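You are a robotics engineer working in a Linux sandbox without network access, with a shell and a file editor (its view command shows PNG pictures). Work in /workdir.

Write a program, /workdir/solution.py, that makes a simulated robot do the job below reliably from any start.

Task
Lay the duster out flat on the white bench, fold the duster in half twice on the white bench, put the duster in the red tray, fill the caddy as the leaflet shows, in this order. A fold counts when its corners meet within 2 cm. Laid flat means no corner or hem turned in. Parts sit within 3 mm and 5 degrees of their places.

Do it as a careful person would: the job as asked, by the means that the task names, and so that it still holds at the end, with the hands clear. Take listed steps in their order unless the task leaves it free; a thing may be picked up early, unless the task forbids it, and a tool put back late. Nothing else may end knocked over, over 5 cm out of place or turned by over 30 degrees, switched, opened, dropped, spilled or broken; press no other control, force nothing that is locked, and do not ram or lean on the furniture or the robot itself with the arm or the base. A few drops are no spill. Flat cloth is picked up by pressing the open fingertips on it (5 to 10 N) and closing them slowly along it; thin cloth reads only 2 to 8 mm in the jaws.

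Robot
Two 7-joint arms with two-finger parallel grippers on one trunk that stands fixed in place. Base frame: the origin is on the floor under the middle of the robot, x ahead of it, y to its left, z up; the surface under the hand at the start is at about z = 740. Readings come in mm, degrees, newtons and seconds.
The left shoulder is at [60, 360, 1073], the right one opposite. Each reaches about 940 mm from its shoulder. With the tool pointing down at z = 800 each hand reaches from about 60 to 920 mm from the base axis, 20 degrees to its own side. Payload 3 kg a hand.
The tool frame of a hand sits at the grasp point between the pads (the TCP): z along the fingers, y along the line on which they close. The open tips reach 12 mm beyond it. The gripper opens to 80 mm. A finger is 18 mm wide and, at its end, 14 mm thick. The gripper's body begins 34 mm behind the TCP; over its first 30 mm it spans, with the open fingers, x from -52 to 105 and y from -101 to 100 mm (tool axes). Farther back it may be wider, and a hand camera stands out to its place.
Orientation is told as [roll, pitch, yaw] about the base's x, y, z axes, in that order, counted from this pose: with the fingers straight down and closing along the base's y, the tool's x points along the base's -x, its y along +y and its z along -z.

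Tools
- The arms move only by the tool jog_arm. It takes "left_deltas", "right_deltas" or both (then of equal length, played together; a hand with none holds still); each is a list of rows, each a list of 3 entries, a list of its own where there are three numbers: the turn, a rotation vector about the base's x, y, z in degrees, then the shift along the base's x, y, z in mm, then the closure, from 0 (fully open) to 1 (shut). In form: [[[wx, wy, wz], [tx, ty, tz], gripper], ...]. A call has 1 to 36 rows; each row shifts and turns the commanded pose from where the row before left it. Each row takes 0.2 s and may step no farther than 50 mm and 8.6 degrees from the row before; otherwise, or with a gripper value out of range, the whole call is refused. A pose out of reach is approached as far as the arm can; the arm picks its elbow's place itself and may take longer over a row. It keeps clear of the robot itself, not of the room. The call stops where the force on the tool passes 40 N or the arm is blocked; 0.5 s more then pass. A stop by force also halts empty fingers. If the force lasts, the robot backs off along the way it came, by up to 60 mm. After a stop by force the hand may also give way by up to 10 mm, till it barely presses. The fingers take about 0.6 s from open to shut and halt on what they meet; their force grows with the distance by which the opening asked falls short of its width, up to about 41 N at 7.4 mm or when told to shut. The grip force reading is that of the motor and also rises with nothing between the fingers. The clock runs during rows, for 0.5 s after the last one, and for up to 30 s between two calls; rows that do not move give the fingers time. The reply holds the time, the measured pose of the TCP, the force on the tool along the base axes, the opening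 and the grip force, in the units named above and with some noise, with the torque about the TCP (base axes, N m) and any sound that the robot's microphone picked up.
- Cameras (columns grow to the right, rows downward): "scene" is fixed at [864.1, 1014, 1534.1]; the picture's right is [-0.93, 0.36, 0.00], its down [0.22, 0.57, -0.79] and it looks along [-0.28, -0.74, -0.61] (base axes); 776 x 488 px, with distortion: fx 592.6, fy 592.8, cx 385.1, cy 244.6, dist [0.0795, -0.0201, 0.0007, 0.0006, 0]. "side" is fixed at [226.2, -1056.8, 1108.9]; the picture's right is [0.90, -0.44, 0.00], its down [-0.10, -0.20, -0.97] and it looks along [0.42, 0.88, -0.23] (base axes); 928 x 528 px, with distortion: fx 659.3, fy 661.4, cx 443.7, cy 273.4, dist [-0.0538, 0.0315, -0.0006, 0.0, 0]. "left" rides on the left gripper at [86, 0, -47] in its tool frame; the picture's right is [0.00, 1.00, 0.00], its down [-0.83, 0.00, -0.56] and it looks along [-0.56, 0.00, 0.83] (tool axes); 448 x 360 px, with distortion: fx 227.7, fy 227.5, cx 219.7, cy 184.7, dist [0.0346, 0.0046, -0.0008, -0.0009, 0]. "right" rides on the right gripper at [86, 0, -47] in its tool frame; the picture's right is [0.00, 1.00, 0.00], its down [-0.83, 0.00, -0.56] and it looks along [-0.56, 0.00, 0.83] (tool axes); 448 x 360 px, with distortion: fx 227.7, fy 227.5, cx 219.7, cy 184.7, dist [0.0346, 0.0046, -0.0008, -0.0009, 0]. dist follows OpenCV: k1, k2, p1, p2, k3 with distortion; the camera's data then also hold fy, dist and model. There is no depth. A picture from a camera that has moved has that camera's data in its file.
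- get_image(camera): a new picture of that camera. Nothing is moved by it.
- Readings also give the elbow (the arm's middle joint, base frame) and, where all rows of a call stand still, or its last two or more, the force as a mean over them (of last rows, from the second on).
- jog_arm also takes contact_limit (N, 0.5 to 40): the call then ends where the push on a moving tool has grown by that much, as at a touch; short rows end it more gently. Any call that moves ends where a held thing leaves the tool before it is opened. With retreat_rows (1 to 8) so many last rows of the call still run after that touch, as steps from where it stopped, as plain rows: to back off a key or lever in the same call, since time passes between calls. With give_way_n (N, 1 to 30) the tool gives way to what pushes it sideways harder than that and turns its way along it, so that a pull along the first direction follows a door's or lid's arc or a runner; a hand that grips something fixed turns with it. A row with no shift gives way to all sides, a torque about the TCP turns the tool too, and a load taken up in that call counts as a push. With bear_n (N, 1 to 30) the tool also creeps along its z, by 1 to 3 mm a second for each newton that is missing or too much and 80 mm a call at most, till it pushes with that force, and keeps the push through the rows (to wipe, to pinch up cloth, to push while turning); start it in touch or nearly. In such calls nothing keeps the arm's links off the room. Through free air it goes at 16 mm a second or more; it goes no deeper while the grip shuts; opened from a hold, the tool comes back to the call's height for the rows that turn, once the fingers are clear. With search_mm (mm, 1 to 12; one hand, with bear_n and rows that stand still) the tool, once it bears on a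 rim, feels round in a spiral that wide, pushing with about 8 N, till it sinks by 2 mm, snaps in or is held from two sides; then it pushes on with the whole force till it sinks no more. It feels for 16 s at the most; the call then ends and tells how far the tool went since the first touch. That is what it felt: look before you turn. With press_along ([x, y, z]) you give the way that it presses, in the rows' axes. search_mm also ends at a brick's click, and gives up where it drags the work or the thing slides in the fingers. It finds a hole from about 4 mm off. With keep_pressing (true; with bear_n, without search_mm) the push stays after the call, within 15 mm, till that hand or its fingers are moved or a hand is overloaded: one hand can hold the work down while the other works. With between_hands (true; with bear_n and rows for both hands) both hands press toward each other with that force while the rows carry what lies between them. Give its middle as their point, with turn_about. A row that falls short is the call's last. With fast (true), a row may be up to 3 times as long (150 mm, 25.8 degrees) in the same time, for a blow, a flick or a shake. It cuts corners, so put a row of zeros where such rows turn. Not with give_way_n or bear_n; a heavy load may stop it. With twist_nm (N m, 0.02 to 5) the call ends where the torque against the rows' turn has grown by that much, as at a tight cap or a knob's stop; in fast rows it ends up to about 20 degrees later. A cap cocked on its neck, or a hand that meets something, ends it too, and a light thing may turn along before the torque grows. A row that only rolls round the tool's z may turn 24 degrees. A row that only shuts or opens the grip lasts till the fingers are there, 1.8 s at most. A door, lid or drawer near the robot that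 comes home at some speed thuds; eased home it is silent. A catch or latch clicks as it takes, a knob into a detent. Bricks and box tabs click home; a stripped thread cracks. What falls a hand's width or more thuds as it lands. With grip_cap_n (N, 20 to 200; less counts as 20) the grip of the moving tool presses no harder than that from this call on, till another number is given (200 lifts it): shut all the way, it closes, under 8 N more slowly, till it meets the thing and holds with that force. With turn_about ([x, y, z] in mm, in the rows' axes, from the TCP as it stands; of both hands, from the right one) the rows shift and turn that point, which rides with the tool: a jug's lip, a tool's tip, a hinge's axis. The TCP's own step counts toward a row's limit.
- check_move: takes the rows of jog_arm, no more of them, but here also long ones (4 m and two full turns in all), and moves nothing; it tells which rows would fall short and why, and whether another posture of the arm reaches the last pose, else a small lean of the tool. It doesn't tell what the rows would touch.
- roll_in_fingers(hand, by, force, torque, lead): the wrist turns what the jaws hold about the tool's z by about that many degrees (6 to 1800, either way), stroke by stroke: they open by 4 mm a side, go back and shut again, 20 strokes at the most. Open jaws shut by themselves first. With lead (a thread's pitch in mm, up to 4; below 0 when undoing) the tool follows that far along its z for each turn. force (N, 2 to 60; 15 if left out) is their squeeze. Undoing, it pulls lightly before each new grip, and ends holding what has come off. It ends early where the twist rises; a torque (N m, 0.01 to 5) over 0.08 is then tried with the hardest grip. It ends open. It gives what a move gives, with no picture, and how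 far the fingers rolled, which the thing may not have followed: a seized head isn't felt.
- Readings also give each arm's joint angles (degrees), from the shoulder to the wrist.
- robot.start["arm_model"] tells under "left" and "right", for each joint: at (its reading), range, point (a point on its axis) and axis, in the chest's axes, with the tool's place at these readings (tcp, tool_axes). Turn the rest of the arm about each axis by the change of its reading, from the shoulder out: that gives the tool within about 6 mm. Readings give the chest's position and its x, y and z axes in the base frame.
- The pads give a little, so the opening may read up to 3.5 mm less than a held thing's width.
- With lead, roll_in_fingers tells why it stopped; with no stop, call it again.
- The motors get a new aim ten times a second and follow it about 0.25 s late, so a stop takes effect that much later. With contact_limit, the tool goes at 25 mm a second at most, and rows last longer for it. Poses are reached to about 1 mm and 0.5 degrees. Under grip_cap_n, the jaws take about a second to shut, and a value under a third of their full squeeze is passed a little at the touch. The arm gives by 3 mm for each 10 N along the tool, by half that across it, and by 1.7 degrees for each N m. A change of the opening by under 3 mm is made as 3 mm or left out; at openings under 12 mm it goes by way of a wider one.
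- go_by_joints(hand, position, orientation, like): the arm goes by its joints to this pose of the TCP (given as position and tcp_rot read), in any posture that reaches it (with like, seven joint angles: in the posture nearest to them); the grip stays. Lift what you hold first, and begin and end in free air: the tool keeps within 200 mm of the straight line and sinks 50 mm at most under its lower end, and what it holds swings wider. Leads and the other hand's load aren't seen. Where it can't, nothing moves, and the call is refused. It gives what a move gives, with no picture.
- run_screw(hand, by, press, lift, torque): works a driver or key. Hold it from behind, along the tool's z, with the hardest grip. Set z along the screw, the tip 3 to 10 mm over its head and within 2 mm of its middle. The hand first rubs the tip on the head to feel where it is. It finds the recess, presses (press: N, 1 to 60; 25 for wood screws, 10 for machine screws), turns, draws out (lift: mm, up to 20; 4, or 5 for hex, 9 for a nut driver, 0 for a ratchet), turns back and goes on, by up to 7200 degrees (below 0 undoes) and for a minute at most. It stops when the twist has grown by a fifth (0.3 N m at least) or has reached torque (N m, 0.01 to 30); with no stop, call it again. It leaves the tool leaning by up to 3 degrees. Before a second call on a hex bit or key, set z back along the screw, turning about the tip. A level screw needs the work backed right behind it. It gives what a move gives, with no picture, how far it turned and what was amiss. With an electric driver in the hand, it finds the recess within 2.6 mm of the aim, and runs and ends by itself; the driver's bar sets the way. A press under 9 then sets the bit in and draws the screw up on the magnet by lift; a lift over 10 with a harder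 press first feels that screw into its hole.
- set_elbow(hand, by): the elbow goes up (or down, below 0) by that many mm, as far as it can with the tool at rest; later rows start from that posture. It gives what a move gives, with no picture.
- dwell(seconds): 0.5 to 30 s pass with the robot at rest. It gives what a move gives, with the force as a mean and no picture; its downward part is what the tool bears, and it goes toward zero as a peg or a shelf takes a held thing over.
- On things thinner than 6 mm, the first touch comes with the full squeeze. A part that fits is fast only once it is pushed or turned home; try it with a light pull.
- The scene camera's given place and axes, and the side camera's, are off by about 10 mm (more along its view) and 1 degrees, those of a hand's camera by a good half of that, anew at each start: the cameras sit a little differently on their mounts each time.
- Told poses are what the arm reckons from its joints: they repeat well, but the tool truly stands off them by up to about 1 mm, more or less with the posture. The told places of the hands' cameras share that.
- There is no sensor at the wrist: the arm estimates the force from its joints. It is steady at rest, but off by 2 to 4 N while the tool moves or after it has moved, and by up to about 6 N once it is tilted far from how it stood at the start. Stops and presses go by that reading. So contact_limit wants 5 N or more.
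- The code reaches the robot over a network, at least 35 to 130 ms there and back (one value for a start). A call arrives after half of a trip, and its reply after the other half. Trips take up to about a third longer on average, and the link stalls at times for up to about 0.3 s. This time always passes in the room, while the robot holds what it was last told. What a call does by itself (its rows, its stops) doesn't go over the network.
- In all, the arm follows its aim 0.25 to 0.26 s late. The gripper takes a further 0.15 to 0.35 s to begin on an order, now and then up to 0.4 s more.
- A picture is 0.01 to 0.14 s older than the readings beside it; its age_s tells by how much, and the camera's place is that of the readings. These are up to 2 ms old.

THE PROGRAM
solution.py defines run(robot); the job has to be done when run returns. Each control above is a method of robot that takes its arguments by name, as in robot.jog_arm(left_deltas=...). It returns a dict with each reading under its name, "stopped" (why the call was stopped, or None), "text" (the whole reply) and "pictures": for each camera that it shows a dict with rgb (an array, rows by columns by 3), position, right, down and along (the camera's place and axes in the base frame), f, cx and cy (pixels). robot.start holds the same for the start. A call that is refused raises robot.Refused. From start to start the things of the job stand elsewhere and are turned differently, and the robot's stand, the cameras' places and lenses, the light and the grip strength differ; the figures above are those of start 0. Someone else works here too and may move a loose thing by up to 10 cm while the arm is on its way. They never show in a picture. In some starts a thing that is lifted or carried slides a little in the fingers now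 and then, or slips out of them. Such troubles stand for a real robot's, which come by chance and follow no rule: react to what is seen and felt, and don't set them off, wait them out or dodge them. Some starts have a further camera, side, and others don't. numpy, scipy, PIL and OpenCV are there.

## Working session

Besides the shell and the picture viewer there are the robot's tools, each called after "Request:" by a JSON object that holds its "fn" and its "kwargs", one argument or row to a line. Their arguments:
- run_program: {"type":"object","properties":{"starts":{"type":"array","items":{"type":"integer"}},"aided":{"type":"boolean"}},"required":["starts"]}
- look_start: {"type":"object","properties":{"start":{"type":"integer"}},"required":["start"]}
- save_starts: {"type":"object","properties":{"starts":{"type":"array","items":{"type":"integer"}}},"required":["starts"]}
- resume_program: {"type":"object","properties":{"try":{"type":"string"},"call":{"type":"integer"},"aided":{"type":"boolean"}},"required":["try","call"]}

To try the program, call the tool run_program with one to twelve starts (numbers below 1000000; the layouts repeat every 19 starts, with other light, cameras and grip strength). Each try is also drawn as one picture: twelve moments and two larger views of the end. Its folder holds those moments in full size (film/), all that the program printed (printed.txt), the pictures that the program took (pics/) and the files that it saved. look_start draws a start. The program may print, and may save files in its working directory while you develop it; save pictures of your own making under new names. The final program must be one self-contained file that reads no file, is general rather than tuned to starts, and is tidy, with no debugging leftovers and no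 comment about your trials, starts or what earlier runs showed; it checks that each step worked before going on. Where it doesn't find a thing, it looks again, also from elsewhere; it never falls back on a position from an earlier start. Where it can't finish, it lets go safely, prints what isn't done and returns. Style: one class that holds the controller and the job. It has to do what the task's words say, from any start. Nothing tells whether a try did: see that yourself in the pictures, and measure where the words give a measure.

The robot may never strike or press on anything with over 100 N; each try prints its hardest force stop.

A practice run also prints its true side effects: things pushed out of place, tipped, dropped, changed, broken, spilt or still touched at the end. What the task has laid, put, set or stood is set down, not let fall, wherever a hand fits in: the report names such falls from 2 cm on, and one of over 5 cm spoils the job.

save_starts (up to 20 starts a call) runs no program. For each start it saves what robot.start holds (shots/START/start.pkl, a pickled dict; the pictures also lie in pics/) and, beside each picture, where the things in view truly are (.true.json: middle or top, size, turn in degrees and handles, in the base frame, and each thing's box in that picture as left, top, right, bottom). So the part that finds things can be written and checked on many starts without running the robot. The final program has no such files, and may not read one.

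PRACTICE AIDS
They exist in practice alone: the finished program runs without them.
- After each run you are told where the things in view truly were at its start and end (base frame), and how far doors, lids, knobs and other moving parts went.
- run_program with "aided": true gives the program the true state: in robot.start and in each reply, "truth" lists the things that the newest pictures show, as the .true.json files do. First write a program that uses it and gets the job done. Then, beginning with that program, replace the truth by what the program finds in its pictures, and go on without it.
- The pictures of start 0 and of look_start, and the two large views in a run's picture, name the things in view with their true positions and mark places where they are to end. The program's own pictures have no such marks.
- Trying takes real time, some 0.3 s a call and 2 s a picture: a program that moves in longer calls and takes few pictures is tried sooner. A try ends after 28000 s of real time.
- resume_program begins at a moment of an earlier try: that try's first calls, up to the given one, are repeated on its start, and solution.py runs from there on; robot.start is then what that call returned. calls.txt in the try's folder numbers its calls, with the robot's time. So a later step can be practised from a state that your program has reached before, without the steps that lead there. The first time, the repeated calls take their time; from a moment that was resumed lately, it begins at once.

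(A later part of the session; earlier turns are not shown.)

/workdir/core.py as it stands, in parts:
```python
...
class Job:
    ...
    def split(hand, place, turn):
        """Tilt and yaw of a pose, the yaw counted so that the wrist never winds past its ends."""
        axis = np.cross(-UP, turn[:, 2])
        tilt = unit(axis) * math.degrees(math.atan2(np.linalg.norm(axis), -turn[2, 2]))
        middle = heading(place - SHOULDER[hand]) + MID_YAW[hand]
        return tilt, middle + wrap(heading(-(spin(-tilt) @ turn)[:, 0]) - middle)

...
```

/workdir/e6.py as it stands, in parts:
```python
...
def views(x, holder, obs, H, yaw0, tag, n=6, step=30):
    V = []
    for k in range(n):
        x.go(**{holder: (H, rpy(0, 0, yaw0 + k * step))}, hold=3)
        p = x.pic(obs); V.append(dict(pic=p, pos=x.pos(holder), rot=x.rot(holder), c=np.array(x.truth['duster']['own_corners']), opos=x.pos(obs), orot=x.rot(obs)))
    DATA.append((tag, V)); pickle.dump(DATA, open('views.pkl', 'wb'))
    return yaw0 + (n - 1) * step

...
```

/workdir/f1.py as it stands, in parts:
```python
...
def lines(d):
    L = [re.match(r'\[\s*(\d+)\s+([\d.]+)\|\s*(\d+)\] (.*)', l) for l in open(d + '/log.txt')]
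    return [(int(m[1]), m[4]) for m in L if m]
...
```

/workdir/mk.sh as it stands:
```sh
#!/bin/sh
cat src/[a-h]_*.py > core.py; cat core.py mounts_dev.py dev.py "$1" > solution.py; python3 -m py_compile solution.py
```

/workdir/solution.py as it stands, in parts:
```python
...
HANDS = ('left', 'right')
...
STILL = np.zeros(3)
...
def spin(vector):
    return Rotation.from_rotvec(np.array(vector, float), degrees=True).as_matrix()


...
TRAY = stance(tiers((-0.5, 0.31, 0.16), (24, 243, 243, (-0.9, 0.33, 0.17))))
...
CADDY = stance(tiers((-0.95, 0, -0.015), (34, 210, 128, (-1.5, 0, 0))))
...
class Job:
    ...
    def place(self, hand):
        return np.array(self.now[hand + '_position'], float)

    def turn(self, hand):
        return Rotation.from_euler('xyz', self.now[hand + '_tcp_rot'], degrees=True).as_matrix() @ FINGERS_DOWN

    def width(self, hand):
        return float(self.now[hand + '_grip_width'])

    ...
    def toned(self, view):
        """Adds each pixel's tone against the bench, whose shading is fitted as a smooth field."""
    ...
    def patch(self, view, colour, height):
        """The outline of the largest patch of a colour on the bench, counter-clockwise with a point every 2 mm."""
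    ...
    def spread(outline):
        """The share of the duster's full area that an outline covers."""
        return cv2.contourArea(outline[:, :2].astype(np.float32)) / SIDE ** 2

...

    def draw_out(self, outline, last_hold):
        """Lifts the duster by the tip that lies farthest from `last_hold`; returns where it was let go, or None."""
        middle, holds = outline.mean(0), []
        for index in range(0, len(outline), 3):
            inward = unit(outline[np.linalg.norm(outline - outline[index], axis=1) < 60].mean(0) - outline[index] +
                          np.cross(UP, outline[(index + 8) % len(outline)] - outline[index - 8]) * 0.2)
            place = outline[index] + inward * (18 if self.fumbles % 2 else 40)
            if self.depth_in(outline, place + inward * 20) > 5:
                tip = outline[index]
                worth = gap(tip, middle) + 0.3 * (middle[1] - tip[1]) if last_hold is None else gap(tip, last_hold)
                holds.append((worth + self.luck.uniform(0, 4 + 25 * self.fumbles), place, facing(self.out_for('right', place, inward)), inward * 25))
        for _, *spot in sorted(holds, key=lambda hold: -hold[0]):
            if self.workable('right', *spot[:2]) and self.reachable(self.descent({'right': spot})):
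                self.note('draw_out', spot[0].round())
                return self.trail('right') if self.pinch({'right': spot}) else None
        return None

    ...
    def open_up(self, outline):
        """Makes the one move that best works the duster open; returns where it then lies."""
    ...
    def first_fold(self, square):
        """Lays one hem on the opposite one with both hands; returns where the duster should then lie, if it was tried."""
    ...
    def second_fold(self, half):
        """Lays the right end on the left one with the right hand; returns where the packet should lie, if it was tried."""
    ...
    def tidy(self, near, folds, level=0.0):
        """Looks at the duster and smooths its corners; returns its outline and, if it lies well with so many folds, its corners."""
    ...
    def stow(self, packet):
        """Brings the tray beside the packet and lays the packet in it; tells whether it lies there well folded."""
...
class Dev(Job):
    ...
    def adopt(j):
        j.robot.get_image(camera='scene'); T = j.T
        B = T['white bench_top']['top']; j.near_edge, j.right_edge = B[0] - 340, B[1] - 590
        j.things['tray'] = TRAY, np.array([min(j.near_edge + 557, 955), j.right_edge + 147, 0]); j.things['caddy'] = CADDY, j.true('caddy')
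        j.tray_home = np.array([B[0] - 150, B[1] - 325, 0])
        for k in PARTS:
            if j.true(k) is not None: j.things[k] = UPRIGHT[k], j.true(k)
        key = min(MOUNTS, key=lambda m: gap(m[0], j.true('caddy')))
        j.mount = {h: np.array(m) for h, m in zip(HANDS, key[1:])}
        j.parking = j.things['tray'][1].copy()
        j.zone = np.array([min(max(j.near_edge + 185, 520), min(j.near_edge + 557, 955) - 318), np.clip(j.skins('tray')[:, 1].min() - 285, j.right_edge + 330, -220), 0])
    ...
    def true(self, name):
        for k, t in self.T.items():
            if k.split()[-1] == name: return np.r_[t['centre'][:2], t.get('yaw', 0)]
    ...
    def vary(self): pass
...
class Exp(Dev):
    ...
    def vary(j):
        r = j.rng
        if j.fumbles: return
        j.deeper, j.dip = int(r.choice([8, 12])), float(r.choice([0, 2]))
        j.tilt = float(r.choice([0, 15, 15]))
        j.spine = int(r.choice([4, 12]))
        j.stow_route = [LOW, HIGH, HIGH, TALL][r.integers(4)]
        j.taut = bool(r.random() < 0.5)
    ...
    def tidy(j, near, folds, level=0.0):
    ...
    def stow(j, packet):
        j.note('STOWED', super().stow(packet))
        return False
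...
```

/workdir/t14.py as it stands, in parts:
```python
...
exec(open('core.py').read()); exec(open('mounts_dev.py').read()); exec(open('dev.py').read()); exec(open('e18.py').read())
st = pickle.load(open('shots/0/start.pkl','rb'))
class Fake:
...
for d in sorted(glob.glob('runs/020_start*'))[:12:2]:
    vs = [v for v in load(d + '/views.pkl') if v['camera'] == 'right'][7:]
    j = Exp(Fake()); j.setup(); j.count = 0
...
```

```bash
cd /workdir; cat > t16.py <<'E'
import pickle, glob, sys, numpy as np, traceback
exec(open('solution.py').read())
st = pickle.load(open('shots/0/start.pkl','rb'))
class Fake:
    Refused = ValueError
    def __init__(s): s.start = dict(st); s.now = dict(st); s.now['stopped']=None; s.now['text']=''
    def check_move(s, **k): return {'text': 'ok'}
    def get_image(s, **k): return {}
    def jog_arm(s, **k):
        n = dict(s.now)
        for h in HANDS:
            for w, t, g in k.get(h + '_deltas', []):
                assert np.linalg.norm(t) <= 50.01 and np.linalg.norm(w) <= 8.61 and 0 <= g <= 1, (w, t, g)
                n[h+'_position'] = (np.array(n[h+'_position']) + t).tolist()
                R = spin(w) @ Rotation.from_euler('xyz', n[h+'_tcp_rot'], degrees=True).as_matrix()
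                n[h+'_tcp_rot'] = Rotation.from_matrix(R).as_euler('xyz', degrees=True).tolist()
                n[h+'_grip_width'] = max(s.w, 80 * (1 - g))
        s.now = n; return n
def load(p):
    out = []
    with open(p, 'rb') as f:
        while True:
            try: out.append(pickle.load(f))
            except EOFError: return out
for d in sys.argv[1:]:
    vs = [v for v in load('runs/' + d + '/views.pkl') if v['camera'] == 'right'][9:]
    F = Fake(); F.w = 2.1; j = Exp(F)
    logs = []
    j.note = lambda *a: logs.append(a) if a else None
    T = vs[0]['truth']; j.T.update(T); B = T['white bench_top']['top']; j.near_edge, j.right_edge = B[0] - 340, B[1] - 590
    j.things['tray'] = TRAY, np.array([min(j.near_edge + 557, 955), j.right_edge + 147, 0]); j.things['caddy'] = CADDY, j.true('caddy')
    j.parking = j.things['tray'][1].copy()
    j.zone = np.array([min(max(j.near_edge + 185, 520), min(j.near_edge + 557, 955) - 318), -220, 0])
    j.slide_tray = lambda g: None
    for v in vs:
        j.mount['right'] = v['mount']; j.view = j.toned(v); j.T.update(v['truth'])
        o = j.patch(j.view, j.yellow, 2.0)
        if o is None: continue
        j.see_duster = lambda *a: o
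        j.vary(); j.fumbles = 0; F.w = 2.1
        try:
            j.open_up(o); j.fumbles = 0
            s = j.tidy(STILL, 0)[1]
            if s is not None: j.first_fold(s); B = j.before
            if 0.45 < j.spread(o) < 0.53 and hasattr(j, 'before'):
                s = j.tidy(STILL, 1)[1]; F.w = 4.5
                if s is not None: j.second_fold(s)
            if 0.22 < j.spread(o) < 0.28 and hasattr(j, 'before'):
                s = j.tidy(STILL, 2)[1]
                if s is not None: j.stow(s)
        except Exception: traceback.print_exc()
    print(d, ' '.join((a[1] if a[0]=='DO' else a[0]) for a in logs if a[0] in ('DO','draw_out','fold1','fold2','nudge','smooth','TAUT','draw_in','STOWED')))
E
python3 t16.py 023_start58 023_start67 023_start59 023_start62
```

```text
023_start58 draw_out draw_out ends ends draw_out ends edge draw_out ends draw_out draw_out ends edge edge hem hem smooth smooth smooth smooth hem smooth fold1 edge smooth smooth nudge nudge fold2 draw_out smooth draw_in smooth draw_in smooth draw_in smooth draw_in smooth STOWED draw_out smooth draw_in smooth draw_in smooth draw_in smooth draw_in smooth STOWED ends draw_out draw_out ends edge ends draw_out draw_out draw_out ends hem hem smooth smooth smooth smooth hem smooth smooth smooth hem smooth smooth smooth smooth smooth hem smooth smooth smooth smooth hem smooth smooth smooth smooth smooth hem smooth smooth smooth smooth hem smooth smooth smooth smooth
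023_start67 draw_out draw_out ends hem hem smooth hem smooth smooth fold1 hem smooth smooth smooth fold1 TAUT hem smooth smooth smooth hem smooth smooth smooth smooth hem hem smooth smooth fold1 edge smooth smooth fold2 draw_out smooth draw_in smooth draw_in smooth draw_in smooth draw_in smooth STOWED draw_out smooth draw_in smooth draw_in smooth draw_in smooth draw_in smooth STOWED draw_out smooth draw_in smooth draw_in smooth draw_in smooth draw_in smooth STOWED draw_out draw_out draw_out draw_out draw_out draw_out draw_out ends edge hem hem hem hem hem fold1 edge smooth smooth nudge fold2 draw_out smooth draw_in smooth draw_in smooth draw_in smooth draw_in smooth STOWED draw_out smooth draw_in smooth draw_in smooth draw_in smooth draw_in smooth STOWED draw_out smooth draw_in smooth draw_in smooth draw_in smooth draw_in smooth STOWED draw_out draw_out ends draw_out draw_out ends
023_start59 draw_out draw_out draw_out ends draw_out ends hem hem smooth smooth fold1 hem smooth smooth smooth smooth smooth hem hem hem hem smooth smooth fold1 TAUT hem smooth smooth smooth hem hem smooth smooth fold1 hem hem hem hem hem fold1 edge smooth smooth fold2 draw_out smooth draw_in smooth draw_in smooth draw_in smooth draw_in smooth STOWED draw_out smooth draw_in smooth draw_in smooth draw_in smooth draw_in smooth STOWED draw_out draw_out draw_out draw_out draw_out draw_out ends edge hem hem smooth fold1 TAUT edge smooth smooth nudge nudge draw_out smooth draw_out smooth draw_out smooth draw_out draw_out
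023_start62 draw_out draw_out draw_out draw_out ends hem hem smooth smooth smooth smooth hem smooth smooth smooth hem hem smooth fold1 edge smooth smooth nudge fold2 hem hem hem smooth smooth smooth smooth hem smooth smooth smooth smooth smooth smooth hem smooth smooth smooth fold1 TAUT edge smooth smooth nudge nudge fold2 draw_out smooth nudge draw_out smooth nudge draw_out smooth nudge draw_out draw_out draw_out draw_out draw_out draw_out draw_out draw_out ends ends draw_out ends hem edge draw_out ends edge draw_out draw_out draw_out ends draw_out
```

Request:
{"fn": "run_program", "kwargs": {
  "starts": [69,70,71,72,73,74,75,76,77,78,79,80],
  "aided": true
}}

```text
start 69: the program ran to its end; ended at 944 s after 532 calls; force stops 6, the hardest at 40 N; side effects: kit tray was pushed out of place; kit cloth is still touched; picture: runs/025_start69/film.png
truly, at the start (base frame, mm): duster middle [670.0, 71.0, 764.0], its own corners [[584.0, 146.0, 745.0], [614.0, 53.0, 741.0], [631.0, 34.0, 751.0], [733.0, 156.0, 741.0]], 25% lying open; white bench top [698.0, 50.0, 740.0], turned -90.0 degrees; red tray top [548.0, -275.0, 744.0], turned -90.0 degrees; cleaning caddy middle [692.0, 369.0, 757.0], turned -61.0 degrees; alcohol bottle middle [384.0, 392.0, 792.0], turned 174.0 degrees; swab tube middle [554.0, 440.0, 791.0], turned 85.0 degrees; contact cleaner can middle [542.0, 288.0, 794.0], turned 110.0 degrees; inspection loupe middle [551.0, 186.0, 769.0], turned -135.0 degrees; abrasive block middle [401.0, 565.0, 772.0], turned -20.0 degrees; grease pot middle [457.0, 496.0, 770.0], turned 156.0 degrees; terminal brush middle [424.0, 233.0, 781.0], turned -162.0 degrees; red tray middle [548.0, -275.0, 752.0], turned -90.0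 degrees
truly, at the end (base frame, mm): duster middle [551.0, -216.0, 742.0], its own corners [[720.0, -55.0, 743.0], [392.0, -50.0, 741.0], [381.0, -380.0, 743.0], [716.0, -375.0, 742.0]], 98% lying open; white bench top [698.0, 50.0, 740.0], turned -90.0 degrees; red tray top [916.0, -396.0, 744.0], turned -91.0 degrees; cleaning caddy middle [692.0, 369.0, 757.0], turned -61.0 degrees; alcohol bottle middle [384.0, 392.0, 792.0], turned 174.0 degrees; swab tube middle [554.0, 440.0, 791.0], turned 85.0 degrees; contact cleaner can middle [542.0, 288.0, 794.0], turned 110.0 degrees; inspection loupe middle [551.0, 186.0, 769.0], turned -135.0 degrees; abrasive block middle [401.0, 565.0, 772.0], turned -20.0 degrees; grease pot middle [457.0, 496.0, 770.0], turned 156.0 degrees; terminal brush middle [424.0, 233.0, 781.0], turned -162.0 degrees; red tray middle [916.0, -396.0, 752.0], turned -91.0 degrees

start 70: the program ran to its end; ended at 914 s after 499 calls; force stops 3, the hardest at 40 N; side effects: kit tray was pushed out of place; kit cloth is still touched; picture: runs/025_start70/film.png
truly, at the start (base frame, mm): duster middle [653.0, 4.0, 761.0], its own corners [[553.0, 67.0, 760.0], [603.0, -29.0, 757.0], [617.0, -88.0, 774.0], [732.0, 53.0, 741.0]], 29% lying open; white bench top [698.0, 0.0, 740.0], turned -90.0 degrees; red tray top [548.0, -325.0, 744.0], turned -90.0 degrees; cleaning caddy middle [687.0, 359.0, 757.0], turned -128.0 degrees; alcohol bottle middle [385.0, 302.0, 792.0], turned -64.0 degrees; swab tube middle [496.0, 564.0, 791.0], turned -122.0 degrees; contact cleaner can middle [603.0, 116.0, 794.0], turned 169.0 degrees; inspection loupe middle [453.0, 427.0, 769.0], turned 112.0 degrees; abrasive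 block middle [527.0, 83.0, 772.0], turned 87.0 degrees; grease pot middle [495.0, 359.0, 770.0], turned -13.0 degrees; terminal brush middle [507.0, 269.0, 781.0], turned -56.0 degrees; leaflet middle [918.0, 259.0, 873.0], turned -90.0 degrees; red tray middle [548.0, -325.0, 752.0], turned -90.0 degrees
truly, at the end (base frame, mm): duster middle [438.0, -136.0, 748.0], its own corners [[352.0, -72.0, 757.0], [356.0, -62.0, 741.0], [351.0, -63.0, 741.0], [354.0, -67.0, 754.0]], 23% lying open; white bench top [698.0, 0.0, 740.0], turned -90.0 degrees; red tray top [442.0, -443.0, 744.0], turned -90.0 degrees; cleaning caddy middle [687.0, 359.0, 757.0], turned -128.0 degrees; alcohol bottle middle [385.0, 302.0, 792.0], turned -64.0 degrees; swab tube middle [496.0, 564.0, 791.0], turned -122.0 degrees; contact cleaner can middle [603.0, 116.0, 794.0], turned 169.0 degrees; inspection loupe middle [453.0, 427.0, 769.0], turned 112.0 degrees; abrasive block middle [527.0, 83.0, 772.0], turned 87.0 degrees; grease pot middle [495.0, 359.0, 770.0], turned -13.0 degrees; terminal brush middle [507.0, 269.0, 781.0], turned -56.0 degrees; red tray middle [442.0, -443.0, 752.0], turned -90.0 degrees

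start 71: the program ran to its end; ended at 941 s after 506 calls; force stops 5, the hardest at 40 N; side effects: kit tray was pushed out of place; kit cloth is still touched; picture: runs/025_start71/film.png
truly, at the start (base frame, mm): duster middle [607.0, -3.0, 762.0], its own corners [[516.0, 66.0, 750.0], [580.0, -25.0, 741.0], [570.0, -127.0, 741.0], [670.0, 80.0, 741.0]], 26% lying open; white bench top [698.0, 50.0, 740.0], turned -90.0 degrees; red tray top [548.0, -275.0, 744.0], turned -90.0 degrees; cleaning caddy middle [620.0, 453.0, 757.0], turned 106.0 degrees; alcohol bottle middle [478.0, 473.0, 792.0], turned 65.0 degrees; swab tube middle [490.0, 606.0, 791.0], turned 148.0 degrees; contact cleaner can middle [523.0, 144.0, 794.0], turned -116.0 degrees; inspection loupe middle [450.0, 317.0, 769.0], turned 26.0 degrees; abrasive block middle [518.0, 225.0, 772.0], turned 93.0 degrees; grease pot middle [440.0, 192.0, 770.0], turned -119.0 degrees; terminal brush middle [653.0, 139.0, 781.0], turned -38.0 degrees; leaflet middle [835.0, 369.0, 873.0], turned -92.0 degrees; red tray middle [548.0, -275.0, 752.0], turned -90.0 degrees
truly, at the end (base frame, mm): duster middle [560.0, -221.0, 742.0], its own corners [[689.0, -48.0, 770.0], [392.0, -59.0, 741.0], [399.0, -397.0, 741.0], [718.0, -366.0, 751.0]], 95% lying open; white bench top [698.0, 50.0, 740.0], turned -90.0 degrees; red tray top [916.0, -395.0, 744.0], turned -90.0 degrees; cleaning caddy middle [620.0, 453.0, 757.0], turned 106.0 degrees; alcohol bottle middle [478.0, 473.0, 792.0], turned 65.0 degrees; swab tube middle [490.0, 606.0, 791.0], turned 148.0 degrees; contact cleaner can middle [523.0, 144.0, 794.0], turned -116.0 degrees; inspection loupe middle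 [450.0, 317.0, 769.0], turned 26.0 degrees; abrasive block middle [518.0, 225.0, 772.0], turned 93.0 degrees; grease pot middle [440.0, 192.0, 770.0], turned -119.0 degrees; terminal brush middle [653.0, 139.0, 781.0], turned -38.0 degrees; red tray middle [916.0, -395.0, 752.0], turned -90.0 degrees

start 72: the program ran to its end; ended at 884 s after 475 calls; force stops 3, the hardest at 40 N; side effects: kit tray was pushed out of place; kit cloth is still touched; picture: runs/025_start72/film.png
truly, at the start (base frame, mm): duster middle [581.0, -89.0, 763.0], its own corners [[501.0, -14.0, 744.0], [537.0, -103.0, 749.0], [525.0, -145.0, 746.0], [631.0, -17.0, 741.0]], 24% lying open; white bench top [698.0, -50.0, 740.0], turned -90.0 degrees; red tray top [548.0, -375.0, 744.0], turned -90.0 degrees; cleaning caddy middle [685.0, 331.0, 757.0], turned -168.0 degrees; alcohol bottle middle [634.0, 122.0, 792.0], turned -124.0 degrees; swab tube middle [456.0, 105.0, 791.0], turned 13.0 degrees; contact cleaner can middle [500.0, 257.0, 794.0], turned 78.0 degrees; inspection loupe middle [473.0, 355.0, 769.0], turned 145.0 degrees; abrasive block middle [400.0, 366.0, 772.0], turned -118.0 degrees; grease pot middle [403.0, 201.0, 770.0], turned -142.0 degrees; terminal brush middle [653.0, 202.0, 781.0], turned -42.0 degrees; red tray middle [548.0, -375.0, 752.0], turned -90.0 degrees; leaflet middle [924.0, 203.0, 873.0], turned -92.0 degrees
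truly, at the end (base frame, mm): duster middle [607.0, -443.0, 754.0], its own corners [[629.0, -469.0, 755.0], [598.0, -292.0, 756.0], [553.0, -357.0, 741.0], [686.0, -603.0, 745.0]], 33% lying open; white bench top [698.0, -50.0, 740.0], turned -90.0 degrees; red tray top [915.0, -495.0, 744.0], turned -90.0 degrees; cleaning caddy middle [685.0, 331.0, 757.0], turned -168.0 degrees; alcohol bottle middle [634.0, 122.0, 792.0], turned -124.0 degrees; swab tube middle [456.0, 105.0, 791.0], turned 13.0 degrees; contact cleaner can middle [500.0, 257.0, 794.0], turned 78.0 degrees; inspection loupe middle [473.0, 355.0, 769.0], turned 145.0 degrees; abrasive block middle [400.0, 366.0, 772.0], turned -118.0 degrees; grease pot middle [403.0, 201.0, 770.0], turned -142.0 degrees; terminal brush middle [653.0, 202.0, 781.0], turned -42.0 degrees; red tray middle [915.0, -495.0, 752.0], turned -90.0 degrees

start 73: the program ran to its end; ended at 897 s after 489 calls; force stops 6, the hardest at 40 N; side effects: kit tray was pushed out of place; kit cloth is still touched; picture: runs/025_start73/film.png
truly, at the start (base frame, mm): duster middle [564.0, -25.0, 764.0], its own corners [[486.0, 46.0, 759.0], [504.0, -37.0, 742.0], [513.0, -95.0, 773.0], [628.0, 65.0, 741.0]], 26% lying open; white bench top [698.0, 0.0, 740.0], turned -90.0 degrees; red tray top [548.0, -325.0, 744.0], turned -90.0 degrees; cleaning caddy middle [584.0, 216.0, 757.0], turned -98.0 degrees; alcohol bottle middle [543.0, 504.0, 792.0], turned -75.0 degrees; swab tube middle [454.0, 303.0, 791.0], turned 18.0 degrees; contact cleaner can middle [436.0, 405.0, 794.0], turned 51.0 degrees; inspection loupe middle [656.0, 380.0, 769.0], turned -7.0 degrees; abrasive block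 middle [457.0, 531.0, 772.0], turned 159.0 degrees; grease pot middle [588.0, 391.0, 770.0], turned 2.0 degrees; terminal brush middle [465.0, 228.0, 781.0], turned -39.0 degrees; red tray middle [548.0, -325.0, 752.0], turned -90.0 degrees; leaflet middle [819.0, 330.0, 873.0], turned -87.0 degrees
truly, at the end (base frame, mm): duster middle [540.0, -225.0, 743.0], its own corners [[380.0, -399.0, 741.0], [370.0, -65.0, 743.0], [682.0, -63.0, 748.0], [682.0, -361.0, 767.0]], 93% lying open; white bench top [698.0, 0.0, 740.0], turned -90.0 degrees; red tray top [916.0, -445.0, 744.0], turned -91.0 degrees; cleaning caddy middle [584.0, 216.0, 757.0], turned -98.0 degrees; alcohol bottle middle [543.0, 504.0, 792.0], turned -75.0 degrees; swab tube middle [454.0, 303.0, 791.0], turned 18.0 degrees; contact cleaner can middle [436.0, 405.0, 794.0], turned 51.0 degrees; inspection loupe middle [656.0, 380.0, 769.0], turned -7.0 degrees; abrasive block middle [457.0, 531.0, 772.0], turned 159.0 degrees; grease pot middle [588.0, 391.0, 770.0], turned 2.0 degrees; terminal brush middle [465.0, 228.0, 781.0], turned -39.0 degrees; red tray middle [916.0, -445.0, 752.0], turned -91.0 degrees; leaflet middle [819.0, 330.0, 873.0], turned -87.0 degrees

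start 74: the program ran to its end; ended at 936 s after 476 calls; force stops 5, the hardest at 40 N; side effects: kit tray was pushed out of place; picture: runs/025_start74/film.png
truly, at the start (base frame, mm): duster middle [489.0, -39.0, 763.0], its own corners [[382.0, -2.0, 757.0], [453.0, -66.0, 750.0], [462.0, -127.0, 758.0], [541.0, 44.0, 741.0]], 28% lying open; white bench top [598.0, -50.0, 740.0], turned -90.0 degrees; red tray top [448.0, -375.0, 744.0], turned -90.0 degrees; cleaning caddy middle [583.0, 359.0, 757.0], turned -18.0 degrees; alcohol bottle middle [295.0, 4.0, 792.0], turned -6.0 degrees; swab tube middle [302.0, 119.0, 791.0], turned 82.0 degrees; contact cleaner can middle [524.0, 51.0, 794.0], turned 27.0 degrees; inspection loupe middle [514.0, 118.0, 769.0], turned -49.0 degrees; abrasive block middle [630.0, 114.0, 772.0], turned -26.0 degrees; grease pot middle [447.0, 201.0, 770.0], turned -146.0 degrees; terminal brush middle [417.0, 80.0, 781.0], turned -93.0 degrees; leaflet middle [833.0, 282.0, 873.0], turned -91.0 degrees; red tray middle [448.0, -375.0, 752.0], turned -90.0 degrees
truly, at the end (base frame, mm): duster middle [571.0, -295.0, 743.0], its own corners [[642.0, -124.0, 741.0], [656.0, -135.0, 741.0], [646.0, -465.0, 744.0], [655.0, -459.0, 741.0]], 51% lying open; white bench top [598.0, -50.0, 740.0], turned -90.0 degrees; red tray top [815.0, -492.0, 744.0], turned -90.0 degrees; cleaning caddy middle [583.0, 359.0, 757.0], turned -18.0 degrees; alcohol bottle middle [295.0, 4.0, 792.0], turned -6.0 degrees; swab tube middle [302.0, 119.0, 791.0], turned 82.0 degrees; contact cleaner can middle [524.0, 51.0, 794.0], turned 27.0 degrees; inspection loupe middle [514.0, 118.0, 769.0], turned -49.0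 degrees; abrasive block middle [630.0, 114.0, 772.0], turned -26.0 degrees; grease pot middle [447.0, 201.0, 770.0], turned -146.0 degrees; terminal brush middle [417.0, 80.0, 781.0], turned -93.0 degrees; red tray middle [815.0, -492.0, 752.0], turned -90.0 degrees

start 75: the program ran to its end; ended at 841 s after 474 calls; force stops 2, the hardest at 40 N; side effects: kit tray was pushed out of place; kit cloth is still touched; picture: runs/025_start75/film.png
truly, at the start (base frame, mm): duster middle [638.0, -7.0, 763.0], its own corners [[547.0, 38.0, 754.0], [589.0, -32.0, 741.0], [573.0, -69.0, 741.0], [720.0, 55.0, 741.0]], 25% lying open; white bench top [748.0, -50.0, 740.0], turned -90.0 degrees; red tray top [598.0, -375.0, 744.0], turned -90.0 degrees; cleaning caddy middle [682.0, 345.0, 757.0], turned -65.0 degrees; alcohol bottle middle [502.0, 349.0, 792.0], turned -132.0 degrees; swab tube middle [463.0, 261.0, 791.0], turned 66.0 degrees; contact cleaner can middle [541.0, 229.0, 794.0], turned 13.0 degrees; inspection loupe middle [551.0, 128.0, 769.0], turned -101.0 degrees; abrasive block middle [646.0, 156.0, 772.0], turned -169.0 degrees; grease pot middle [484.0, 61.0, 770.0], turned 123.0 degrees; terminal brush middle [451.0, 141.0, 781.0], turned -140.0 degrees; red tray middle [598.0, -375.0, 752.0], turned -90.0 degrees
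truly, at the end (base frame, mm): duster middle [688.0, -160.0, 745.0], its own corners [[766.0, -78.0, 743.0], [769.0, -84.0, 742.0], [759.0, -79.0, 742.0], [768.0, -76.0, 741.0]], 26% lying open; white bench top [748.0, -50.0, 740.0], turned -90.0 degrees; red tray top [945.0, -489.0, 744.0], turned -90.0 degrees; cleaning caddy middle [682.0, 345.0, 757.0], turned -65.0 degrees; alcohol bottle middle [502.0, 349.0, 792.0], turned -132.0 degrees; swab tube middle [463.0, 261.0, 791.0], turned 66.0 degrees; contact cleaner can middle [541.0, 229.0, 794.0], turned 13.0 degrees; inspection loupe middle [551.0, 128.0, 769.0], turned -101.0 degrees; abrasive block middle [646.0, 156.0, 772.0], turned -169.0 degrees; grease pot middle [484.0, 61.0, 770.0], turned 123.0 degrees; terminal brush middle [451.0, 141.0, 781.0], turned -140.0 degrees; red tray middle [945.0, -489.0, 752.0], turned -90.0 degrees; leaflet middle [975.0, 285.0, 873.0], turned -93.0 degrees

start 76: the program ran to its end; ended at 810 s after 431 calls; force stops 2, the hardest at 40 N; side effects: kit tray was pushed out of place; kit cloth is still touched; picture: runs/025_start76/film.png
truly, at the start (base frame, mm): duster middle [550.0, -4.0, 762.0], its own corners [[452.0, 65.0, 750.0], [511.0, -35.0, 742.0], [512.0, -84.0, 755.0], [622.0, 51.0, 741.0]], 28% lying open; white bench top [648.0, 50.0, 740.0], turned -90.0 degrees; red tray top [498.0, -275.0, 744.0], turned -90.0 degrees; cleaning caddy middle [621.0, 270.0, 757.0], turned -176.0 degrees; alcohol bottle middle [447.0, 396.0, 792.0], turned -6.0 degrees; swab tube middle [419.0, 326.0, 791.0], turned 10.0 degrees; contact cleaner can middle [481.0, 592.0, 794.0], turned -78.0 degrees; inspection loupe middle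 [413.0, 464.0, 769.0], turned 41.0 degrees; abrasive block middle [525.0, 417.0, 772.0], turned -118.0 degrees; grease pot middle [448.0, 219.0, 770.0], turned 63.0 degrees; terminal brush middle [355.0, 509.0, 781.0], turned -93.0 degrees; red tray middle [498.0, -275.0, 752.0], turned -90.0 degrees; leaflet middle [854.0, 342.0, 873.0], turned -87.0 degrees
truly, at the end (base frame, mm): duster middle [449.0, -247.0, 746.0], its own corners [[393.0, -76.0, 768.0], [375.0, -80.0, 743.0], [364.0, -408.0, 753.0], [398.0, -408.0, 755.0]], 50% lying open; white bench top [648.0, 50.0, 740.0], turned -90.0 degrees; red tray top [864.0, -393.0, 744.0], turned -91.0 degrees; cleaning caddy middle [621.0, 270.0, 757.0], turned -176.0 degrees; alcohol bottle middle [447.0, 396.0, 792.0], turned -6.0 degrees; swab tube middle [419.0, 326.0, 791.0], turned 10.0 degrees; contact cleaner can middle [481.0, 592.0, 794.0], turned -78.0 degrees; inspection loupe middle [413.0, 464.0, 769.0], turned 41.0 degrees; abrasive block middle [525.0, 417.0, 772.0], turned -118.0 degrees; grease pot middle [448.0, 219.0, 770.0], turned 63.0 degrees; terminal brush middle [355.0, 509.0, 781.0], turned -93.0 degrees

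start 77: the program ran to its end; ended at 879 s after 509 calls; force stops 7, the hardest at 40 N; side effects: kit tray was pushed out of place; kit cloth is still touched; picture: runs/025_start77/film.png
truly, at the start (base frame, mm): duster middle [618.0, -84.0, 762.0], its own corners [[515.0, -71.0, 747.0], [587.0, -127.0, 741.0], [587.0, -180.0, 749.0], [633.0, 16.0, 741.0]], 21% lying open; white bench top [698.0, -50.0, 740.0], turned -90.0 degrees; red tray top [548.0, -375.0, 744.0], turned -90.0 degrees; cleaning caddy middle [615.0, 269.0, 757.0], turned 142.0 degrees; alcohol bottle middle [440.0, 329.0, 792.0], turned 83.0 degrees; swab tube middle [372.0, 362.0, 791.0], turned -125.0 degrees; contact cleaner can middle [422.0, 74.0, 794.0], turned 111.0 degrees; inspection loupe middle [432.0, 415.0, 769.0], turned 81.0 degrees; abrasive block middle [587.0, 87.0, 772.0], turned -123.0 degrees; grease pot middle [399.0, 484.0, 770.0], turned 10.0 degrees; terminal brush middle [522.0, 475.0, 781.0], turned 139.0 degrees; red tray middle [548.0, -375.0, 752.0], turned -90.0 degrees; leaflet middle [860.0, 168.0, 873.0], turned -90.0 degrees
truly, at the end (base frame, mm): duster middle [570.0, -407.0, 750.0], its own corners [[499.0, -201.0, 753.0], [565.0, -413.0, 741.0], [599.0, -624.0, 766.0], [528.0, -412.0, 741.0]], 29% lying open; white bench top [698.0, -50.0, 740.0], turned -90.0 degrees; red tray top [916.0, -495.0, 744.0], turned -90.0 degrees; cleaning caddy middle [615.0, 269.0, 757.0], turned 142.0 degrees; alcohol bottle middle [440.0, 329.0, 792.0], turned 83.0 degrees; swab tube middle [372.0, 362.0, 791.0], turned -125.0 degrees; contact cleaner can middle [422.0, 74.0, 794.0], turned 111.0 degrees; inspection loupe middle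 [432.0, 415.0, 769.0], turned 81.0 degrees; abrasive block middle [587.0, 87.0, 772.0], turned -123.0 degrees; grease pot middle [399.0, 484.0, 770.0], turned 10.0 degrees; terminal brush middle [522.0, 475.0, 781.0], turned 139.0 degrees; red tray middle [916.0, -495.0, 752.0], turned -90.0 degrees; small cell middle [573.0, -1035.0, 794.0], turned -90.0 degrees

start 78: the program ran to its end; ended at 889 s after 483 calls; force stops 10, the hardest at 40 N; side effects: kit tray was pushed out of place; kit cloth is still touched; picture: runs/025_start78/film.png
truly, at the start (base frame, mm): duster middle [625.0, -122.0, 760.0], its own corners [[535.0, -35.0, 753.0], [558.0, -129.0, 742.0], [564.0, -223.0, 744.0], [697.0, -52.0, 741.0]], 24% lying open; white bench top [648.0, -50.0, 740.0], turned -90.0 degrees; red tray top [498.0, -375.0, 744.0], turned -90.0 degrees; cleaning caddy middle [627.0, 150.0, 757.0], turned -177.0 degrees; alcohol bottle middle [479.0, 39.0, 792.0], turned -163.0 degrees; swab tube middle [410.0, 399.0, 791.0], turned -166.0 degrees; contact cleaner can middle [435.0, 150.0, 794.0], turned -65.0 degrees; inspection loupe middle [435.0, 295.0, 769.0], turned 65.0 degrees; abrasive block middle [541.0, 294.0, 772.0], turned 130.0 degrees; grease pot middle [480.0, 481.0, 770.0], turned 82.0 degrees; terminal brush middle [360.0, 384.0, 781.0], turned 119.0 degrees; leaflet middle [866.0, 223.0, 873.0], turned -90.0 degrees; red tray middle [498.0, -375.0, 752.0], turned -90.0 degrees
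truly, at the end (base frame, mm): duster middle [431.0, -246.0, 746.0], its own corners [[380.0, -74.0, 741.0], [362.0, -85.0, 751.0], [336.0, -402.0, 763.0], [374.0, -400.0, 754.0]], 47% lying open; white bench top [648.0, -50.0, 740.0], turned -90.0 degrees; red tray top [867.0, -495.0, 744.0], turned -92.0 degrees; cleaning caddy middle [627.0, 150.0, 757.0], turned -177.0 degrees; alcohol bottle middle [479.0, 39.0, 792.0], turned -163.0 degrees; swab tube middle [410.0, 399.0, 791.0], turned -166.0 degrees; contact cleaner can middle [435.0, 150.0, 794.0], turned -65.0 degrees; inspection loupe middle [435.0, 295.0, 769.0], turned 65.0 degrees; abrasive block middle [541.0, 294.0, 772.0], turned 130.0 degrees; grease pot middle [480.0, 481.0, 770.0], turned 82.0 degrees; terminal brush middle [360.0, 384.0, 781.0], turned 119.0 degrees

start 79: the program ran to its end; ended at 922 s after 487 calls; force stops 14, the hardest at 40 N; side effects: kit tray was pushed out of place; picture: runs/025_start79/film.png
truly, at the start (base frame, mm): duster middle [673.0, -46.0, 763.0], its own corners [[586.0, -3.0, 756.0], [635.0, -62.0, 741.0], [648.0, -121.0, 763.0], [695.0, 54.0, 741.0]], 24% lying open; white bench top [698.0, -50.0, 740.0], turned -90.0 degrees; red tray top [548.0, -375.0, 744.0], turned -90.0 degrees; cleaning caddy middle [662.0, 286.0, 757.0], turned -173.0 degrees; alcohol bottle middle [450.0, 202.0, 792.0], turned 91.0 degrees; swab tube middle [423.0, 260.0, 791.0], turned -133.0 degrees; contact cleaner can middle [561.0, 433.0, 794.0], turned 146.0 degrees; inspection loupe middle [428.0, -21.0, 769.0], turned -109.0 degrees; abrasive block middle [476.0, 505.0, 772.0], turned 79.0 degrees; grease pot middle [444.0, 399.0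, 770.0], turned 61.0 degrees; terminal brush middle [573.0, 63.0, 781.0], turned -148.0 degrees; red tray middle [548.0, -375.0, 752.0], turned -90.0 degrees; leaflet middle [911.0, 301.0, 873.0], turned -96.0 degrees
truly, at the end (base frame, mm): duster middle [634.0, -288.0, 743.0], its own corners [[710.0, -124.0, 757.0], [719.0, -444.0, 746.0], [716.0, -455.0, 741.0], [710.0, -131.0, 741.0]], 50% lying open; white bench top [698.0, -50.0, 740.0], turned -90.0 degrees; red tray top [914.0, -493.0, 744.0], turned -90.0 degrees; cleaning caddy middle [662.0, 286.0, 757.0], turned -173.0 degrees; alcohol bottle middle [450.0, 202.0, 792.0], turned 91.0 degrees; swab tube middle [423.0, 260.0, 791.0], turned -133.0 degrees; contact cleaner can middle [561.0, 433.0, 794.0], turned 146.0 degrees; inspection loupe middle [428.0, -21.0, 769.0], turned -109.0 degrees; abrasive block middle [476.0, 505.0, 772.0], turned 79.0 degrees; grease pot middle [444.0, 399.0, 770.0], turned 61.0 degrees; terminal brush middle [573.0, 63.0, 781.0], turned -148.0 degrees; red tray middle [914.0, -493.0, 752.0], turned -90.0 degrees

start 80: the program ran to its end; ended at 913 s after 496 calls; force stops 8, the hardest at 43 N; side effects: kit tray was pushed out of place; kit cloth is still touched; picture: runs/025_start80/film.png
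truly, at the start (base frame, mm): duster middle [583.0, -17.0, 761.0], its own corners [[490.0, 55.0, 741.0], [559.0, -33.0, 741.0], [547.0, -68.0, 751.0], [652.0, 67.0, 741.0]], 25% lying open; white bench top [648.0, 50.0, 740.0], turned -90.0 degrees; red tray top [498.0, -275.0, 744.0], turned -90.0 degrees; cleaning caddy middle [615.0, 296.0, 757.0], turned 35.0 degrees; alcohol bottle middle [328.0, 433.0, 792.0], turned -119.0 degrees; swab tube middle [339.0, 507.0, 791.0], turned 49.0 degrees; contact cleaner can middle [431.0, 587.0, 794.0], turned -142.0 degrees; inspection loupe middle [403.0, 330.0, 769.0], turned 61.0 degrees; abrasive block middle [401.0, 247.0, 772.0], turned -85.0 degrees; grease pot middle [445.0, 458.0, 770.0], turned -86.0 degrees; terminal brush middle [536.0, 134.0, 781.0], turned 44.0 degrees; red tray middle [498.0, -275.0, 752.0], turned -90.0 degrees
truly, at the end (base frame, mm): duster middle [505.0, -332.0, 747.0], its own corners [[598.0, -479.0, 742.0], [433.0, -232.0, 740.0], [448.0, -224.0, 743.0], [585.0, -277.0, 741.0]], 32% lying open; white bench top [648.0, 50.0, 740.0], turned -90.0 degrees; red tray top [864.0, -394.0, 744.0], turned -91.0 degrees; cleaning caddy middle [615.0, 296.0, 757.0], turned 35.0 degrees; alcohol bottle middle [328.0, 433.0, 792.0], turned -119.0 degrees; swab tube middle [339.0, 507.0, 791.0], turned 49.0 degrees; contact cleaner can middle [431.0, 587.0, 794.0], turned -142.0 degrees; inspection loupe middle [403.0, 330.0, 769.0], turned 61.0 degrees; abrasive block middle [401.0, 247.0, 772.0], turned -85.0 degrees; grease pot middle [445.0, 458.0, 770.0], turned -86.0 degrees; terminal brush middle [536.0, 134.0, 781.0], turned 44.0 degrees
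```

```bash
cd /workdir; cat > seq3.py <<'E'
import sys, glob, re
from f1 import lines
for d in sorted(glob.glob('runs/' + sys.argv[1])):
    out = []
    for n, s in lines(d):
        if s.startswith('TRUE'): out.append('%s' % s.split()[-1].replace('0.', '.'))
        elif s.startswith('draw_out'): out.append('D')
        elif s.startswith('DO'): out.append({'ends':'T','edge':'E','hem':'H'}[s.split()[1]])
        elif s.startswith('smooth'): out.append('s')
        elif s.startswith('nudge'): out.append('n')
        elif s.startswith('draw_in'): out.append('IN@%d' % n)
        elif s.startswith('pinched'):
            w = [float(x) for x in re.findall(r': ([\d.]+)', s)]
            if min(w) < 0.8: out.append('x')
            elif "['" in s and max(w) > 3.05: out.append('k')
            elif out and out[-1].startswith(('F2', 'IN')): out.append('w%.1f' % w[0])
        elif s.startswith('FOLDING'): out.append('F%s@%d' % (3 - int(s.split()[1]), n))
        elif s.startswith('VERDICT'): out.append('<%s%s>' % (s.split()[5], {'True': '+', 'False': '-'}.get(s.split()[3], '')))
        elif s.startswith('set_down'): out.append('SD')
        elif s.startswith('PUT'): out.append(' '.join(s.split()[1:4:2]).replace(' True', '').replace(' False', '!'))
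        elif s.startswith('STOWED') or s.startswith('END') or s.startswith('CRASH'): out.append(s[:60])
    print(d[5:].replace('_start', ':'), ' '.join(out))
E
python3 seq3.py '025_*'
```

```text
025:69 .25 D .25 D .28 T .47 E .82 H .98 s .98 F1@127 .49 s s .5 <22+> n .51 <21> F2@173 w7.0 .26 s .26 <17+> n .26 <17> IN@229 w3.5 .25 .25 <40-> STOWED False .25 D .19 .19 D .27 D .23 T .55 E .84 H .94 s .95 H .98 F1@384 x .95 s .96 H .89 H .98 s s .99 F1@455 x .97 s s s .97 H .97 s s .97 F1@529 END TimeUp()
025:70 .29 D .31 D .35 T .61 H .79 H .99 F1@109 .51 s s .52 <6+> F2@141 w3.0 .51 <10+> F2@155 w4.6 .28 s .26 <19-> IN@198 w4.6 .26 .26 <36-> STOWED False .26 D .24 .24 D x .25 D .42 T .67 H SD .28 D .38 D .43 T .81 H .99 F1@383 x .98 s s .98 F1@414 .49 s s .5 <5+> F2@450 w7.6 .27 s .27 <12+> IN@494 w3.0 END TimeUp()
025:71 .26 D .37 T .69 H .98 H .97 F1@99 .51 s s .51 <6+> F2@134 w2.6 .5 <7-> F2@151 w2.6 .5 <11-> F2@163 w3.4 .5 <14-> F2@176 w3.6 .48 <17-> E k .49 E k .49 D .45 D .46 T .79 E .96 s s .98 F1@299 .51 s s .52 <7+> F2@329 w7.0 .26 s .27 <86+> D .42 D .41 T .59 H .6 E .94 s s s s .98 s .98 H .96 s .98 F1@499 x END TimeUp()
025:72 .24 D .34 D x .33 D .48 T .74 H .94 H .97 s .98 F1@137 x .98 s s .98 F1@166 x .97 s s .97 F1@198 x .97 s .97 F1@220 .49 s s .5 <19+> n n .5 <19> F2@272 w7.6 .26 s .27 <20+> n .26 <19> IN@319 w3.3 .25 s .25 <19-> STOWED True .25 D .18 .18 D .22 D .32 D .31 T .28 D .31 D .38 T END TimeUp()
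025:73 .26 D .43 D .4 T x .43 T x .42 T .65 H .9 H .91 H .89 H .9 H .9 H .89 H .97 s s .98 F1@223 .51 s s .52 <16+> n .53 <17> F2@266 w5.1 .26 s .26 <17+> IN@311 w3.6 .26 s .26 <31-> STOWED True .26 D .18 .18 D .2 D .23 D .42 T .63 H .96 s s .97 H END TimeUp()
025:74 .28 D .34 D .34 T .5 E .68 H x .66 H .84 H x .8 H x .81 H .95 H .99 s s .99 F1@200 .5 s s .5 <19+> n n .5 <20> F2@254 w6.2 .26 s .26 <45+> D .36 D .31 T .34 D .29 D .36 T .58 E .73 E .86 H .99 s s s .99 F1@451 .5 s s END TimeUp()
025:75 .25 D x .27 D .41 D x .4 D .36 T .41 T .42 E .48 T .54 E .99 s s .99 F1@210 .51 s s .52 <26-> n n .51 <26> F2@260 w2.4 .52 <30-> E k .48 E k .49 D .29 D .25 T .69 H 1.0 s .99 F1@373 x .96 s .96 H .98 s .98 F1@422 .51 s s .52 <11+> F2@456 w5.4 .27 s END TimeUp()
025:76 .28 D .38 D .3 T .61 H x .62 H .67 H 1.0 F1@117 .52 s s .52 <7+> F2@153 w6.5 .27 s .27 <13+> IN@197 w8.3 .26 s .27 <25-> STOWED True .27 D x .27 D .13 .12 D .17 D .19 D .2 D .22 D .2 D .33 T .53 E .96 s .97 F1@422 END TimeUp()
025:77 .21 D .35 D .37 T .32 D .38 D .38 T .62 H .99 F1@148 .51 s s .51 <28-> n n .51 <28> E .57 H .99 s .98 F1@239 x .98 s .98 s .98 F1@277 .48 s s .5 <19+> n n .5 <17> F2@331 w2.9 .49 <16+> F2@347 w2.9 .49 <14+> F2@360 w2.9 .49 <13+> F2@373 w2.9 .48 <14-> E k .49 E k .48 D .47 D x .45 D .32 T .37 D .33 T x .33 T END TimeUp()
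025:78 .24 D .39 D .3 T x .31 T .78 H .78 H .87 H .99 F1@128 .51 s s .52 <10+> F2@162 w6.8 .27 s .27 <5+> IN@207 w2.4 .25 .25 <23-> IN@224 w3.7 .26 .26 <41-> STOWED False .26 D .15 .15 D .33 D .37 T x .36 T .5 E .92 H .97 s .97 H .99 s s 1.0 F1@430 .49 s s .51 <22+> n .5 <21> F2@476 w6.5 END TimeUp()
025:79 .24 D .3 D .32 T .48 E .96 s s s s .97 H .99 H x .96 H .97 s .97 H .89 H 1.0 s s 1.0 F1@244 .5 s s .51 <10+> F2@278 w6.9 .26 s .25 <121-> D x .25 D .34 D .53 T .76 H .96 s s .96 H .97 H .97 s .98 H x .96 s .97 F1@465 .5 s END TimeUp()
025:80 .25 D .34 D x .34 D .44 T .78 E .96 F1@112 x .97 s .96 H .97 s s .99 F1@173 .51 s s .51 <13+> n .5 <13> F2@219 w3.8 .25 s .26 <85+> D .35 T .55 E .98 H 1.0 s s .98 F1@323 .51 s s .52 <8+> F2@355 w7.3 .27 s .27 <19+> n .26 <20> IN@411 w3.5 .25 s .26 <23-> STOWED True .26 D .2 .2 D .33 D END TimeUp()
```

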